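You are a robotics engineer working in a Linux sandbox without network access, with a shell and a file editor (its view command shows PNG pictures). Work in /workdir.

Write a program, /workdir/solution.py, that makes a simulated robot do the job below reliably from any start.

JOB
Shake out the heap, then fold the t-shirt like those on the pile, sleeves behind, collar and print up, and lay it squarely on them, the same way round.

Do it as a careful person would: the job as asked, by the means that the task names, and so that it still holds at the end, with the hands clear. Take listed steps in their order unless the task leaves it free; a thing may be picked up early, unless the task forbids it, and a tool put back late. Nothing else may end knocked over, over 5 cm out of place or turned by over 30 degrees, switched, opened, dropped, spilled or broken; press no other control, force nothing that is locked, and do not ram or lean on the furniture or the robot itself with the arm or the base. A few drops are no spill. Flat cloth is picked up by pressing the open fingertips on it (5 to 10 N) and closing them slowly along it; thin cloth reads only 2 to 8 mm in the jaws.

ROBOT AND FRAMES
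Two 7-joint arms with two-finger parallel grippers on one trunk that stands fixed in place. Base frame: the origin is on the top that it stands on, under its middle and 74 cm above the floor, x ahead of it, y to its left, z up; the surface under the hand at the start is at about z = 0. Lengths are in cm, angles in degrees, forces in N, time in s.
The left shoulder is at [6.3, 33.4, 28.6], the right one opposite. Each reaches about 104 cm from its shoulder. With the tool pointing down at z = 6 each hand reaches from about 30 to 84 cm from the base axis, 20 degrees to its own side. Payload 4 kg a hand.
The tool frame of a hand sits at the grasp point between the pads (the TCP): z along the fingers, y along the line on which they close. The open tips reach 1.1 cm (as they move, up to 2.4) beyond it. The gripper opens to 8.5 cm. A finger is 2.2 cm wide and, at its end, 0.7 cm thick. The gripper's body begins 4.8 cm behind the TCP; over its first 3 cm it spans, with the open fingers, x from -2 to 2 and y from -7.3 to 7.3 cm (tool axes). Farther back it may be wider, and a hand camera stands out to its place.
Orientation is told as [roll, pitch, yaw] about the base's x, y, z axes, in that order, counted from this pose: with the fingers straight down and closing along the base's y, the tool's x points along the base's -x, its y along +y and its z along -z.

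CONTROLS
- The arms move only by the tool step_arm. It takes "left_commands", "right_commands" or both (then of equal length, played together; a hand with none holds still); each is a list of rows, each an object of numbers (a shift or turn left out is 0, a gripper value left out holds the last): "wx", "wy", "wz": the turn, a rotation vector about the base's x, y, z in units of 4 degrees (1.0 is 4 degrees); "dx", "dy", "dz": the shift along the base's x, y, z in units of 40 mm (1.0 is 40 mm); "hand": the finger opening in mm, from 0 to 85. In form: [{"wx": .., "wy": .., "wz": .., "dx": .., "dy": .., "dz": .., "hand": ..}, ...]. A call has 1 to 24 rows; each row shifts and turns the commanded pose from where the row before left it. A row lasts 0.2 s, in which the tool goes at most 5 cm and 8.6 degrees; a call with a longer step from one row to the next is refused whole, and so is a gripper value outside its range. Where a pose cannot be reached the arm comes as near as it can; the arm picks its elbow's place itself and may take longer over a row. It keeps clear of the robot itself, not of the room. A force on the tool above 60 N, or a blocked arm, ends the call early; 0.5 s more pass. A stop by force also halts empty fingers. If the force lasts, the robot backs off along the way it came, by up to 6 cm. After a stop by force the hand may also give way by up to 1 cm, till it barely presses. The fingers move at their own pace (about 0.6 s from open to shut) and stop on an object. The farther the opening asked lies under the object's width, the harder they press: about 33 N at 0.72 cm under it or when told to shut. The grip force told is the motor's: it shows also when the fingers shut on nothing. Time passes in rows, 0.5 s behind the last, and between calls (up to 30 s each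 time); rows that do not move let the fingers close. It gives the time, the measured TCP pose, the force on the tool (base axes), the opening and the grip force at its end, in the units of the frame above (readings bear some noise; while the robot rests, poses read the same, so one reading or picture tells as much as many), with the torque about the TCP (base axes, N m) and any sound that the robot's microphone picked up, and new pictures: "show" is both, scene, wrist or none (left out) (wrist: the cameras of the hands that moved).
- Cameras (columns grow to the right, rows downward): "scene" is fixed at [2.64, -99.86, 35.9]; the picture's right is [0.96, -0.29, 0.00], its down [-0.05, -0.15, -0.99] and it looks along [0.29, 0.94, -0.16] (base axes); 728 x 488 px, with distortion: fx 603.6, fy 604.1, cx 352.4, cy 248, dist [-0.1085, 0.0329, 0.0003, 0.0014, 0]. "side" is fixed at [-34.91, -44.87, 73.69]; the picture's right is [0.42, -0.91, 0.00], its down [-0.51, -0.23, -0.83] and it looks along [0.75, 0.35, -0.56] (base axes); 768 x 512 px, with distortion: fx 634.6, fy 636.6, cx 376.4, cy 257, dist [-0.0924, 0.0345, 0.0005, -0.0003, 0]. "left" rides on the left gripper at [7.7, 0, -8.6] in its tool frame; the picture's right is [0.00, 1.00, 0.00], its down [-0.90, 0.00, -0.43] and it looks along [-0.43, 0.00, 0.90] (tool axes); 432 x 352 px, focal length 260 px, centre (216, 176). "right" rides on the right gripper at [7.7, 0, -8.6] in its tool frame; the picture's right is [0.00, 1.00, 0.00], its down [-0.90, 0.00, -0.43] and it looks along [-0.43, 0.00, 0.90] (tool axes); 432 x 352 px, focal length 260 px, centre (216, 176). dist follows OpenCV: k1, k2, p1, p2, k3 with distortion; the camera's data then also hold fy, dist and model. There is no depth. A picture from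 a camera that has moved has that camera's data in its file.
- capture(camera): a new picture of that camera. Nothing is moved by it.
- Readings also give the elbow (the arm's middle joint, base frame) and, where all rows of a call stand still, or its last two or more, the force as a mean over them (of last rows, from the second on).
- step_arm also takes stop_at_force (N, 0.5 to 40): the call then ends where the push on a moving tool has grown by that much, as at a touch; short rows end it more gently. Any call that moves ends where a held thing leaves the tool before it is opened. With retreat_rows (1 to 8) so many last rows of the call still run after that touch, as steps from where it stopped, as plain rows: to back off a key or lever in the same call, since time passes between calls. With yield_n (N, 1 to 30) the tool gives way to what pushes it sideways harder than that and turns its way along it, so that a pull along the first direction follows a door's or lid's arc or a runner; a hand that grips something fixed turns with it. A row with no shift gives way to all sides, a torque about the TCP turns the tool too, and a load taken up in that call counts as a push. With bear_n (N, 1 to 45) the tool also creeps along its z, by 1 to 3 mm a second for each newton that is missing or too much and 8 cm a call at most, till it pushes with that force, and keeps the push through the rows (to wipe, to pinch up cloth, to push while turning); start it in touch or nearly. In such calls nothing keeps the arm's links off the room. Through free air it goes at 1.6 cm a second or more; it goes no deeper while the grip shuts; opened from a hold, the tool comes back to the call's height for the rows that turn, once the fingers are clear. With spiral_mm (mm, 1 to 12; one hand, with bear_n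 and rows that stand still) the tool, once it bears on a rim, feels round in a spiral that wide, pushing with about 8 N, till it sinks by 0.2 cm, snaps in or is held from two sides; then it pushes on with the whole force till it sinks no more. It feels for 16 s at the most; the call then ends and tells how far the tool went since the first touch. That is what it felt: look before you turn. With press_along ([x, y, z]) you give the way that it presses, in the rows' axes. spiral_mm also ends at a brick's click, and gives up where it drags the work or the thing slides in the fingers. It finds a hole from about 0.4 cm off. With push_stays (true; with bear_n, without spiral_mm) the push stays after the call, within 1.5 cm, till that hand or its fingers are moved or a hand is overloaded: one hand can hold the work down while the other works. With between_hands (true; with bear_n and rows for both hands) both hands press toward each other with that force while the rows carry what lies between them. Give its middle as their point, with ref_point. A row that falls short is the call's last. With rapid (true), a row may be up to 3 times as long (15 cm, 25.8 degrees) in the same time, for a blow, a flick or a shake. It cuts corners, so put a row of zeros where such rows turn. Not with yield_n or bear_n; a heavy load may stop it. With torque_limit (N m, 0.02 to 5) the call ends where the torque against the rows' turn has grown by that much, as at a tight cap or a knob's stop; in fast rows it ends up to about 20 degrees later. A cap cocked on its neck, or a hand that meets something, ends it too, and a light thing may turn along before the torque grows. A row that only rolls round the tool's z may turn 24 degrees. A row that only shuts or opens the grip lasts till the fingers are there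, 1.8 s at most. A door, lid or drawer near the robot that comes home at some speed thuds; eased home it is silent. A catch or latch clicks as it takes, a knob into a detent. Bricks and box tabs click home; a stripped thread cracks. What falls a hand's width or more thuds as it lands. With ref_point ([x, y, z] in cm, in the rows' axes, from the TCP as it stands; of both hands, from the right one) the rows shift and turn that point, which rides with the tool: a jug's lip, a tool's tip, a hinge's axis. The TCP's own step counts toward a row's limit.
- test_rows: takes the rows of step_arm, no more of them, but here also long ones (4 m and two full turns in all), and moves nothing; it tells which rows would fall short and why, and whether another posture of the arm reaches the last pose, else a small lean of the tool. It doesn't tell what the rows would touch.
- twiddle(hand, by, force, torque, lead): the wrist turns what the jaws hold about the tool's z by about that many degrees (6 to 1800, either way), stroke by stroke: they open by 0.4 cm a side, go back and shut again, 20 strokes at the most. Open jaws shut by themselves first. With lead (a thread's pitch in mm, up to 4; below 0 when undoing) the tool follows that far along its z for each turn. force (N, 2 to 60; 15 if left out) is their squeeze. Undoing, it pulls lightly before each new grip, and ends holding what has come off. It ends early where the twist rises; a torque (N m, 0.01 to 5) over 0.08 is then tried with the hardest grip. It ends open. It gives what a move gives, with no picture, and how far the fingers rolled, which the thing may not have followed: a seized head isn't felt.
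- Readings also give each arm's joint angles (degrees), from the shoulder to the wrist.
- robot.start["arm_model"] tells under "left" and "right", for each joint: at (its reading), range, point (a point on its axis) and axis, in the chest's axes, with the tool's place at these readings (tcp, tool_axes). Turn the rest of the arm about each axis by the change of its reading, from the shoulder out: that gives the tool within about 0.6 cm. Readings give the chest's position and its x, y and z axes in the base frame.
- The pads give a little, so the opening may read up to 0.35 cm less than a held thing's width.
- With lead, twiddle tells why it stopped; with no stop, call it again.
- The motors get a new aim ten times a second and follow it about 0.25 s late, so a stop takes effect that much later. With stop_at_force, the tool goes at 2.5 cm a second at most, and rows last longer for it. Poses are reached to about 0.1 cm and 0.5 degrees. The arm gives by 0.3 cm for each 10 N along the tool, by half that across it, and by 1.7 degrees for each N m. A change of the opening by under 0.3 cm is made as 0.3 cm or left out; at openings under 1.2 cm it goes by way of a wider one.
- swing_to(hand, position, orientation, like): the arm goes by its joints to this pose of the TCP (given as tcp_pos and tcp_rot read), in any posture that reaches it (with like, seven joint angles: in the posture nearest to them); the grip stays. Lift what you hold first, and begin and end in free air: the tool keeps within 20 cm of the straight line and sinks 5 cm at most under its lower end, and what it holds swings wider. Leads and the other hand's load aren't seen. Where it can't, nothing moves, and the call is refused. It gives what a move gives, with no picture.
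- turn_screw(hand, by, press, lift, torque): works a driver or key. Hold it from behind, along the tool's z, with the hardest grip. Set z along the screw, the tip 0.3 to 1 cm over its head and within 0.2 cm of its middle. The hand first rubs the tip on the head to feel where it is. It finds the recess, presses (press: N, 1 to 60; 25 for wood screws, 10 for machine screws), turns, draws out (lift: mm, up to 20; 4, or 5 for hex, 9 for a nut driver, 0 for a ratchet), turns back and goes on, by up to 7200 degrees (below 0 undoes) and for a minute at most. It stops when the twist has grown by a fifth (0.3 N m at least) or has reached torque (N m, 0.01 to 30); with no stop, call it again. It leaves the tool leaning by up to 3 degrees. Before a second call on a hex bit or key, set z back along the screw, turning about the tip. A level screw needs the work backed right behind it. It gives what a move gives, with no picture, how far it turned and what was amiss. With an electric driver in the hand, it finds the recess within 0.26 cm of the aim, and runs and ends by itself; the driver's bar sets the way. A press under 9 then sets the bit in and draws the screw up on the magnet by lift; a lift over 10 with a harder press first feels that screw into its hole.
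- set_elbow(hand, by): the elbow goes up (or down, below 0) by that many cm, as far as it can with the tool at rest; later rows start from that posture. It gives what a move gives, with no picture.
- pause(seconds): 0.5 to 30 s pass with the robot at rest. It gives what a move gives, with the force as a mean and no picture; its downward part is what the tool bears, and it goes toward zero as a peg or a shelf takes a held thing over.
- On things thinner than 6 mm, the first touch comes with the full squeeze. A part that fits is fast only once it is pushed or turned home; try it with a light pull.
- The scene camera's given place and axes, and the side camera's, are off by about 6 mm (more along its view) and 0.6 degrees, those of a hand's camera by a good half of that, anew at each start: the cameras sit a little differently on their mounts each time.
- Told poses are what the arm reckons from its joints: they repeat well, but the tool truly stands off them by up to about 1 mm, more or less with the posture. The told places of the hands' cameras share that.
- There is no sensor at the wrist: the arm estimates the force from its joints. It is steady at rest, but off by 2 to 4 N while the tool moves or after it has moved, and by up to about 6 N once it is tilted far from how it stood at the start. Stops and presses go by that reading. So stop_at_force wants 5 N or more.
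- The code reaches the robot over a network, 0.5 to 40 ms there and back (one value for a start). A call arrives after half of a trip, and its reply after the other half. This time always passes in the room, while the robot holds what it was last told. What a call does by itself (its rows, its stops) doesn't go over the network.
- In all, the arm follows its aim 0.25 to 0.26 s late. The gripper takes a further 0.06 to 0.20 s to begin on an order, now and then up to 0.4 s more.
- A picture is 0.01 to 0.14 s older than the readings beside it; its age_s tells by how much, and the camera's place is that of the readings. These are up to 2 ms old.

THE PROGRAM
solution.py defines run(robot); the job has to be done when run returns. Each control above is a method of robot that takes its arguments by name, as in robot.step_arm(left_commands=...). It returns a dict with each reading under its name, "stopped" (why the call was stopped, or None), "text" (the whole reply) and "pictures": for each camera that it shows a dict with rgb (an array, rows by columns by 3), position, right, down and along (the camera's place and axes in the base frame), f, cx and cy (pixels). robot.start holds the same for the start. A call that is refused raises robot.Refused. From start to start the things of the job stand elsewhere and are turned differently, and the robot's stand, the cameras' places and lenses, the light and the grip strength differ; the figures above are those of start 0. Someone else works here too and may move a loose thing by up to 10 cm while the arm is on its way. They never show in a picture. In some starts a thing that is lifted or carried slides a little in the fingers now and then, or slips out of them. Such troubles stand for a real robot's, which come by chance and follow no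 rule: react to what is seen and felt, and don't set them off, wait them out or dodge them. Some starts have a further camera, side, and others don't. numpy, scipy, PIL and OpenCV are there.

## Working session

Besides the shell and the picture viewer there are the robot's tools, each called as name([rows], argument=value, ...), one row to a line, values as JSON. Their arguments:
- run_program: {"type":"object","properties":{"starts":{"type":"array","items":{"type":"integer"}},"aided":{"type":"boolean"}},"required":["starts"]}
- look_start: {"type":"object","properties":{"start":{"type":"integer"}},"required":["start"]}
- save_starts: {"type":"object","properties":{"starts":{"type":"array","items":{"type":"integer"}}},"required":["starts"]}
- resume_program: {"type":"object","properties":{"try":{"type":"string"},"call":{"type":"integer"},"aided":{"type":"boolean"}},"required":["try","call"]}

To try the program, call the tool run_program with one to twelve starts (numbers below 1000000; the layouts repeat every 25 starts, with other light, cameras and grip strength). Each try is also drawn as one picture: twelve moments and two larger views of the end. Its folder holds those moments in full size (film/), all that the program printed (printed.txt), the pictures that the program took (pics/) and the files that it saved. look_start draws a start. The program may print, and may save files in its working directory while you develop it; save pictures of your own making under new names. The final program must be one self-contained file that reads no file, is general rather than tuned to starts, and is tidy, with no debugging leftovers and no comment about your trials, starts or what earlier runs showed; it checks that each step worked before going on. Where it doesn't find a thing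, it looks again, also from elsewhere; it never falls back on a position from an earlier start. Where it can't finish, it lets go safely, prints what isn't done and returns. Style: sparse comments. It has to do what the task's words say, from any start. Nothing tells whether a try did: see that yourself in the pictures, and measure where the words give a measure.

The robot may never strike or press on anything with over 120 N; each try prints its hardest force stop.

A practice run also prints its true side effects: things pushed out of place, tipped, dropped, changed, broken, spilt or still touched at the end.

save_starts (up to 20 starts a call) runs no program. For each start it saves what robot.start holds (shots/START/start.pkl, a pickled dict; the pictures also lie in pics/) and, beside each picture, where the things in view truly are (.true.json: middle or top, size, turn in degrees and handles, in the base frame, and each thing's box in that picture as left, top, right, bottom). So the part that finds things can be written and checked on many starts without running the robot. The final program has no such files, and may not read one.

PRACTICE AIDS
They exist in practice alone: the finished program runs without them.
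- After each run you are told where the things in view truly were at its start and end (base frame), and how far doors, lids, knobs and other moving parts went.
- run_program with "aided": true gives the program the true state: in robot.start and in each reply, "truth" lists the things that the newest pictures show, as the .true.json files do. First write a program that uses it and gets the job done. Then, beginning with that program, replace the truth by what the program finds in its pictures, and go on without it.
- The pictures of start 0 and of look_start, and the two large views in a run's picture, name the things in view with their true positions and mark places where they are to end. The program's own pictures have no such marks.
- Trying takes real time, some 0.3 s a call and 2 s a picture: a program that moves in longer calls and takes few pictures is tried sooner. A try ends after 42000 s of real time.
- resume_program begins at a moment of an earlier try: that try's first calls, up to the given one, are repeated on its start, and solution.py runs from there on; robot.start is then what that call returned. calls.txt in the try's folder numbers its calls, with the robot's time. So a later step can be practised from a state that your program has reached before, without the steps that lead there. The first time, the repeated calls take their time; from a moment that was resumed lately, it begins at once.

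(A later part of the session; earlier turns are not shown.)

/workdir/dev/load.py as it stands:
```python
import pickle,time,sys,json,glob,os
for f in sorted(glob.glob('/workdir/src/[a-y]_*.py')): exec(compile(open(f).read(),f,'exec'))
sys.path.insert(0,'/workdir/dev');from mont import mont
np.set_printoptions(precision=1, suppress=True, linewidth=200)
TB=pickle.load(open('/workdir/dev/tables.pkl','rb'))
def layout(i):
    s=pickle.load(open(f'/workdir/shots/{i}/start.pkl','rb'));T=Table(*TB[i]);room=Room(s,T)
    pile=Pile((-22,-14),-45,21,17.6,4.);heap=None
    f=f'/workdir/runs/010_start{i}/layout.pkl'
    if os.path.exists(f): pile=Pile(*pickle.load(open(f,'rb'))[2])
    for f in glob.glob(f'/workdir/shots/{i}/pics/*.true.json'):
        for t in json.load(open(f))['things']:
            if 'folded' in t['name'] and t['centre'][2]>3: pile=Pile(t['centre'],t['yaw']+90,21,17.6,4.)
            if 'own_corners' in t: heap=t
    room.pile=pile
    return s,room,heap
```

```bash
cd /workdir; python3 dev/story.py 45 | cut -c1-1500; python3 dev/t16.py 045 | cut -c1-220; grep -h "WIND\|WOUND\|REFUSED" runs/045_*/log.txt; grep -h "test_rows" runs/045_*/log.txt | cut -d' ' -f4- | cut -c1-330 | sort | uniq -c | sort -rn | head -12
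```

```text
826 |0:A302 F37,-3,135 tips |1:A1002 F40,-6,135 hem |2:A1385 S[] side1 |3:A1040 S[1] side-1 |4:A686 S[-1,1] half [#123 stop] !cloth slipped out |5:A625 F37,-3,135 tips [#144 stop] |6:A368 draw |7:A367 F37,-3,135 tips |8:A674 draw |9:A576 draw |10:A570 F37,-3,135 tips |11:A788 draw |12:A837 F40,-6,135 tips |13:A605 draw |14:A532 draw |15:A525 lift
829 |0:A314 F34,-3,255 tips |1:A873 F34,-3,255 hem |2:A1452 S[] side1 |3:A1147 S[1] side-1 |4:A702 S[-1,1] half [#102 stop] !cloth slipped out |5:A621 F34,-3,255 tips |6:A665 F34,-3,255 tips |7:A1218/s29 F34,-3,255 hem |8:A1207 F34,-3,255 tips |9:A1249 F34,-3,255 hem |10:A1494 S[] side1 [#215 stop] !cloth slipped out |11:A1441 S[] side1 |12:A1078 S[1] side-1 |13:A694 S[-1,1] half |14:A332/s40 stack w0.57/0.63 over [ 0.1 0.  0.9 -0. ] shift [ 0.6 -0.2 4. ]  NEAT True
830 |0:A306 draw |1:A418 F37,-9,240 tips |2:A995 F37,-9,240 hem |3:A1424 S[] side1 |4:A1119 S[1] side-1 |5:A735 S[-1,1] half |6:A354/s38 stack w0.64/0.61 over [0.3 0. 0.8 0. ] shift [1. 0.5 3.6]  NEAT True off !right hand holds too little cloth over [ 0.8 -0.  0.5 0.2] shift [1.6 0.3 3.7]  NEAT True
831 |0:A306 F37,-9,240 tips |1:A1023 F37,-9,240 hem |2:A1406 S[] side1 |3:A1062 S[1] side-1 |4:A692 S[-1,1] half |5:A369/s39 stack w0.56/0.48 !right hand holds too little cloth |6:A370/s41 stack w0.6/0.52 over [1.4 0.9 1.2 0.4] shift [ 1.7 -0.1 4.4]  NEAT True
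832 |0:A306 F34,-3,255 tips |1:A981/s5 F31,-3,270 hem |2:A1421 S[] side1 |3:A1054 S[1] side-1 |4:A696 S[-1,1] half |5:A359/s41 stack w0.68/0.65 over [ 0.2 0.  0.6 -0.1] shift [1.1 0.4 3.8]  NEAT True
833 |0:A306 draw |1:A412 F37,12,120 tips |2:A906/s36 F37,12,120 tips |3:A1082 F37,12,120 hem |4:A1419 S[] side1 |5:A1065 S[1] side-1 |6:A744 S[-1,1] half |7:A404/s39 stack stack w0.55/0.68 over [0.3 1.1 0.6 0.1] shift [0.9 0.4 3.7]  NEAT True off |8:A423 F37,12,120 tips |9:A791 F37,12,120 tips |10:A976 F37,12,120 tips |11:A1105 F37,12,120 hem |12:A1430/s36 S[] F31,6,285 hem |13:A1363 S[] side1 |14:A1094 S[1] !no room for arms |15:A1096 S[1] !no room for arms |16:A1095 S[1] !no room for arms |17:A1095 S[1] !no room for arms |18:A1095 draw |19:A1010 F37,12,120 tips |20:A1127/s42 F37,12,120 tips |21:A875/s22 F37,12,120 hem |22:A1140 F37,12,120 tips
835 |0:A298 F37,-9,150 tips |1:A1013/s25 F37,-6,135 hem |2:A1415 S[] side1 |3:A1110 S[1] side-1 |4:A743 S[-1,1] half |5:A426/s38 stack w0.75/0.75 over [0.2 1. 0.3 1. ] shift [0.4 1.1 3.4]  NEAT True
836 |0:A301 F37,-9,240 tips |1:A986/s13 F37,-9,240 hem |2:A1453 S[] side1 |3:A1086 S[1] side-1 |4:A708 S[-1,1] half |5:A376/s42 stack w0.65/0.65 over [0.6 0. 0.3 0.3] shift [ 1.1 -0.6 3.7]  NEAT True
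840 |0:A294 F34,-9,255 tips |1:A972/s15 F34,-9,255 hem |2:A1429 S[] side1 |3:A1073 S[1] side-1 |4:A696 S[-1,1] half |5:A373/s34 stack w0.64/0.64 over [0. 0.6 0.4 1.4] shift [ 0.8 -0.1 3.1]  NEAT True off |6:A555/s59 F31,-6,255 tips |7:A778/s29 F31,-6,255 tips |8:A785/s20 F34,-9,255 hem |9:A1257 F31,-6,255 tips |10:A1208 F34,-9,255 hem |11:A1402 S[] side1 |12:A1046 S[1] side-1 |13:A721 S[-1,1] half |14:A388/s29 stack w0.72/0.72 over [0.3 0. 0.7 1. ] shift [ 0.9 -0.5 3.6]  NEAT True
843 |0:A303 F40,12,120 tips |1:A898/s5 F40,12,120 hem |2:A1409 S[] side1 |3:A1069 S[1] side-1 |4:A710 S[-1,1] half |5:A352/s37 stack w0.69/0.53 over [0. 0.4 0.5 0.1] shift [-0.1 0.1 3.5]  NEAT True off |6:A515 F40,12,120 tips |7:A770 F40,12,120 tips |8:A736 F40,12,120 tips |9:A633 F40,12,120 tips |10:A683/s27 F40,12,120 tips |11:A690/s4 F40,12,120 tips |12:A743/s4 F40,12,120 tips |13:A1114/s33 F40,12,120 tips |14:A481 F40,12,120 tips |15:A727 F40,12,120 tips |16:A1072 lift |17:A444 F40,12,120 tips |18:A698 F40,12,120 hem |19:A1133/s38 F40,12,120 tips |20:A445/s26 F40,12,120 tips |21:A1063 F40,12,120 tips |22:A823 F40,12,120 hem
845 |0:A294 Fnone draw |1:A461/s5 F34,9,120 hem |2:A860 F34,9,120 tips |3:A905/s28 F34,9,120 tips |4:A1257 F34,9,120 hem |5:A1387 S[] side1 |6:A1084 S[1] side-1 |7:A711 S[-1,1] half [#172 stop] !cloth slipped out |8:A662 S[-1,1] half !cloth slipped out |9:A671 S[-1,1] half |10:A333/s29 stack w0.8/0.84 over [1.9 1. 0.7 0. ] shift [1.6 1.1 3.6]  NEAT True
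848 |0:A304 F37,-9,240 tips |1:A984/s13 F37,-9,240 hem |2:A1438 S[] side1 |3:A1104 S[1] side-1 |4:A750 S[-1,1] half |5:A350/s38 stack w0.53/0.68 over [-0.  0.1 0.  1.2] shift [-0. -0.  3.2]  NEAT True
045 829 pa   26 edge w 15.4 mid +0.2 skew  -2 len 22.3 gu -9.6 | over [ 0.1  0.   0.9 -0. ] sun [ 0.6 -0.2] | true u -11.2 9.7 v -7.5 8.2 neck [ 9.7 -1.2]
045 830 pa   11 edge w 16.7 mid -0.1 skew  -2 len 22.5 gu -9.6 | over [0.3 0.  0.8 0. ] sun [1.  0.5] | true u -11.1 9.9 v -8.9 8.1 neck [ 9.7 -1. ]
045 831 pa  -13 edge w 15.3 mid -0.2 skew  +0 len 23.5 gu -9.9 | over [1.4 0.9 1.2 0.4] sun [ 1.7 -0.1] | true u -11.9 10.0 v -7.9 9.3 neck [11.2 -0.1]
045 832 pa   23 edge w 16.4 mid +0.4 skew  -4 len 22.4 gu -9.7 | over [ 0.2  0.   0.6 -0.1] sun [1.1 0.4] | true u -11.5 9.2 v -7.5 9.2 neck [ 9.  -0.7]
045 833 pa  -63 edge w 17.5 mid -0.2 skew  +3 len 23.6 gu -10.1 | over [0.3 1.1 0.6 0.1] sun [0.9 0.4] | true u -11.8 9.3 v -8.6 9.1 neck [9.9 0.6]
045 835 pa   52 edge w 20.3 mid -0.1 skew  -1 len 22.0 gu -9.4 | over [0.2 1.  0.3 1. ] sun [0.4 1.1] | true u -10.1 8.9 v -8.9 9.8 neck [10.  -0.2]
045 836 pa   17 edge w 16.7 mid +0.3 skew  -3 len 22.5 gu -9.5 | over [0.6 0.  0.3 0.3] sun [ 1.1 -0.6] | true u -11.1 9.5 v -8.7 8.5 neck [ 9.6 -0.6]
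045 840 pa   48 edge w 17.2 mid -0.4 skew  -1 len 21.7 gu -9.2 | over [0.  0.6 0.4 1.4] sun [ 0.8 -0.1] | true u -11.0 9.2 v -8.4 9.0 neck [ 9.2 -0.1]
045 840 pa   48 edge w 17.5 mid +0.1 skew  -3 len 22.2 gu -9.3 | over [0.3 0.  0.7 1. ] sun [ 0.9 -0.5] | true u -11.6 9.6 v -7.9 8.9 neck [ 9.9 -1.4]
045 843 pa  -20 edge w 16.1 mid +0.2 skew  +0 len 21.8 gu -9.5 | over [0.  0.4 0.5 0.1] sun [-0.1  0.1] | true u -11.3 8.8 v -8.0 8.9 neck [8.8 0. ]
045 845 pa  -66 edge w 16.1 mid -0.3 skew  +4 len 22.7 gu -9.7 | over [1.9 1.  0.7 0. ] sun [1.6 1.1] | true u -11.1 10.8 v -7.1 9.3 neck [11.6  3. ]
045 848 pa  -10 edge w 17.2 mid -0.1 skew  -4 len 20.2 gu -8.7 | over [-0.   0.1  0.   1.2] sun [-0. -0.] | true u -10.9 8.5 v -8.9 7.9 neck [ 8.9 -1.6]
WIND 4.38220139664358 [ 51.7 -28.5  18.9]
WOUND [-39.0, 97.8, -131.3, 84.6, 69.3, 110.0, 171.3]
UNWOUND [-50.1, -4.1, -4.7, 111.8, -0.3, 72.1, 0.4]
WIND 4.229064193811098 [ 50.8 -12.8  37.8]
WOUND [45.2, 36.0, 39.4, 49.1, 168.0, -109.0, 46.1]
UNWOUND [-39.9, -4.5, 4.7, 112.2, 0.4, 71.9, -0.6]
WIND 4.256134846798815 [ 25.7 -43.2  37.6]
WOUND [100.3, 18.6, 153.4, 106.3, 168.0, -90.6, 99.3]
UNWOUND [-40.5, -4.1, 4.2, 111.9, 0.3, 72.2, -0.3]
     13 step>stack>can_follow every row is in reach
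      1 step>stack>can_follow left hand would fall short: row 14 (row 14: the arm would meet the other arm; short by 2.1 cm and 1.0 degrees; another posture of the arm reaches the last pose)
```

```bash
cd /workdir && for a in "826 11[89]\|#12[0-7]" "829 9[89]\|#10[0-6]\|#21[2-8]" "845 1[67][0-9]\|#18[0-9]"; do set -- $a; echo == $1; grep "^#$2" runs/045_start$1/log.txt | grep "turn_over\|pinch" | sed 's/ q\[[^]]*\]//g; s/\[[0-9]*s //; s/turn_over>//g' | cut -c1-260; done
```

```text
== 826
#121 t=255.6] step_arm/4 pinch  l [23.0, 2.6, 2.9] F[-3.0, -0.6, 5.3] w3.47/0.3 | r [32.0, 11.6, 2.9] F[-1.8, 0.2, 4.4] w3.47/0.0
#122 t=261.5] step_arm/3 pinch  l [22.9, 2.6, 2.9] F[-2.5, -1.7, 5.9] w0.2/30.1 | r [32.1, 11.7, 2.9] F[0.2, 1.1, 7.3] w0.64/3.6
#123 t=262.8] step_arm/6 carry stopped in row 3 (right hand): the held thing left the tool; the commanded pose is now the measured one l [24.7, 0.8, 9.6] F[-2.2, -1.7, 0.1] w0.2/29.7 | r [33.6, 9.7, 9.5] F[2.0, -0.1, -0.2] w0.0/16.2
#124 t=263.8] pause/0 carry>settle  
#127 t=267.7] step_arm/3 carry  l [29.9, -4.7, 16.2] F[-1.7, -1.3, -1.3] w0.2/29.5 | r [39.0, 4.2, 16.2] F[1.3, 1.1, 0.1] w0.0/16.5
== 829
#100 t=225.3] step_arm/5 pinch  l [23.7, -21.4, 2.9] F[-0.9, 1.3, 5.8] w3.53/0.3 | r [35.9, -24.7, 2.9] F[-1.9, 0.0, 3.5] w3.49/0.0
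#101 t=226.8] step_arm/3 pinch  l [23.8, -21.4, 3.0] F[-0.8, 0.7, 6.9] w0.17/25.2 | r [36.0, -24.5, 2.9] F[0.4, 2.3, 7.2] w0.17/25.2
#102 t=227.9] step_arm/5 carry stopped in row 3 (left hand): the held thing left the tool; the commanded pose is now the measured one l [24.4, -18.6, 9.5] F[-1.1, 0.8, 0.9] w0.0/19.0 | r [36.5, -22.1, 9.5] F[-1.5, -1.8, -2.4] w0.17/25.1
#103 t=229.0] pause/0 carry>settle  
#104 t=230.2] step_arm/3 carry  l [26.6, -11.5, 16.1] F[-1.8, -0.5, 0.9] w0.0/18.9 | r [38.7, -15.0, 16.2] F[-0.6, -1.4, -2.2] w0.17/24.7
#105 t=232.6] step_arm/5 carry  l [23.7, -21.5, 3.9] F[-1.4, 0.9, 0.4] w0.0/18.9 | r [36.0, -24.7, 3.7] F[0.6, 1.2, 0.3] w0.17/25.0
#106 t=233.7] step_arm/1 release  l [23.7, -21.5, 3.8] F[-1.5, 0.7, 0.5] w3.0/0.1 | r [35.9, -24.7, 3.7] F[0.7, 1.0, -0.4] w2.96/0.0
#213 t=484.4] step_arm/5 pinch  l [53.8, 12.2, 2.7] F[-2.5, -0.1, 3.5] w3.57/0.2 | r [47.5, -21.6, 2.7] F[-1.0, -0.6, 0.4] w3.49/0.0
#214 t=490.3] step_arm/3 pinch  l [53.8, 12.2, 2.8] F[-3.6, -0.5, 7.1] w0.27/24.9 | r [47.6, -21.6, 2.6] F[-0.3, -1.1, 7.9] w0.76/3.1
#215 t=491.8] step_arm/3 carry stopped in row 3 (right hand): the held thing left the tool; the commanded pose is now the measured one l [50.4, 13.1, 7.4] F[-0.8, -0.8, 0.4] w0.27/24.9 | r [43.9, -20.7, 7.6] F[-0.1, -0.5, 0.1] w0.0/18.1
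#216 t=492.8] pause/0 carry>settle  
#217 t=493.7] set_elbow/0 carry>raise_elbow  r [43.9, -20.7, 7.6] F[-0.3, -0.8, 0.4] w0.0/17.7
#218 t=494.4] step_arm/1 carry  l [50.3, 13.0, 7.7] F[-1.7, -0.8, -0.4] w0.27/25.2 | r [44.0, -20.7, 8.0] F[-0.3, -0.1, -1.0] w0.0/18.3
== 845
#170 t=382.1] step_arm/5 pinch  l [29.9, 30.0, 2.9] F[-0.4, 0.5, 6.5] w3.56/0.4 | r [18.8, 22.7, 2.8] F[0.2, -1.5, 3.5] w3.48/0.7
#171 t=388.0] step_arm/3 pinch  l [30.0, 29.9, 3.0] F[1.0, -1.0, 7.9] w0.24/22.8 | r [18.9, 22.7, 3.0] F[1.2, -1.3, 6.8] w0.64/3.7
#172 t=389.2] step_arm/5 carry stopped in row 4 (right hand): the held thing left the tool; the commanded pose is now the measured one l [32.3, 25.8, 11.8] F[-0.3, 0.9, 0.9] w0.2/22.4 | r [21.1, 18.5, 11.5] F[0.0, -0.6, -0.9] w0.0/17.3
#173 t=390.2] pause/0 carry>settle  
#175 t=392.9] step_arm/3 carry  l [35.2, 21.2, 16.2] F[-1.1, 1.3, -0.9] w0.2/22.7 | r [24.0, 14.1, 16.1] F[-0.4, 0.0, -1.5] w0.0/16.6
#176 t=395.2] step_arm/5 carry  l [29.9, 29.8, 3.7] F[0.7, 0.0, 1.6] w0.2/22.7 | r [18.9, 22.6, 3.8] F[0.2, 0.2, -0.9] w0.0/17.0
#177 t=396.3] step_arm/1 release  l [29.9, 29.8, 3.7] F[0.6, 0.1, 1.2] w3.0/0.0 | r [18.9, 22.6, 3.8] F[0.0, 0.2, -1.0] w3.0/0.0
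#178 t=398.2] step_arm/3 release  l [29.9, 29.9, 13.7] F[0.0, 1.0, -0.2] w3.0/0.0 | r [18.9, 22.6, 13.7] F[-0.2, -0.4, -1.7] w3.0/0.1
```

```bash
cd /workdir && cat dev/tile.py | head -30; python3 dev/tile.py 45 32 4.5 6 826:4,5,6,7,8,9,10,11,12,13,14,15 829:4,5,6 845:7,8,9
```

```text
# tile.py RUN half px cols start:tag,tag ... : top views with outline, planned pinches and truth
exec(open('/workdir/dev/sheet.py').read().split("if __name__")[0])
a=sys.argv;r=float(a[2]);s=float(a[3]);ims=[]
for item in a[5:]:
    n,tags=item.split(':');d=f'/workdir/runs/{int(a[1]):03d}_start{n}'
    tags=[os.path.basename(f)[5:-4] for f in sorted(glob.glob(d+'/look_*.pkl'),key=os.path.getmtime)] if tags=='*' else tags.split(',')
    for tag in tags:
        if not os.path.exists(f'{d}/look_{tag}.pkl'): continue
        i,t,c=pickle.load(open(f'{d}/look_{tag}.pkl','rb'));ang=0;z=.4
        if tag[0].isalpha(): pl=pickle.load(open(d+'/pile.pkl','rb'));ang=pl['angle'];z=6.5
        pic=getview(d,i)[0];im=top(pic,c,r,s,z,ang);F=Frame(c,ang)
        im=np.clip(im*(205/max(np.percentile(im,97),1)),0,255).astype('u1')
        px=lambda P:((r-F.local(np.atleast_2d(P))[:,::-1])*s).astype('i4')
        if tag[0].isalpha(): cv2.polylines(im,[px(F.world(mirrored([(-11.45,9.45),(11.45,9.45)])))],True,(0,0,255),1)
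        for k,p in enumerate(t.get('own_corners',[])+[t.get('neck',[0,0,0])]): cv2.circle(im,tuple(map(int,px(p[:2])[0])),2,[(0,0,255),(255,0,255),(0,255,255)][k//2],-1)
        name=''
        if os.path.exists(f'{d}/move_{tag}.pkl'):
            name,w=pickle.load(open(f'{d}/move_{tag}.pkl','rb'))
            for k in w.values(): e=heading(k[0,3]+90)*1.75;cv2.polylines(im,[px([k[0,:2]-e,k[0,:2]+e])],False,(255,255,255),2)
        cv2.putText(im,f'{n}:{tag} {name}',(2,13),0,.45,(0,0,255),1);ims.append(im)
mont(ims,'/workdir/dev/a.png',int(a[4]),ims[0].shape[1])
```

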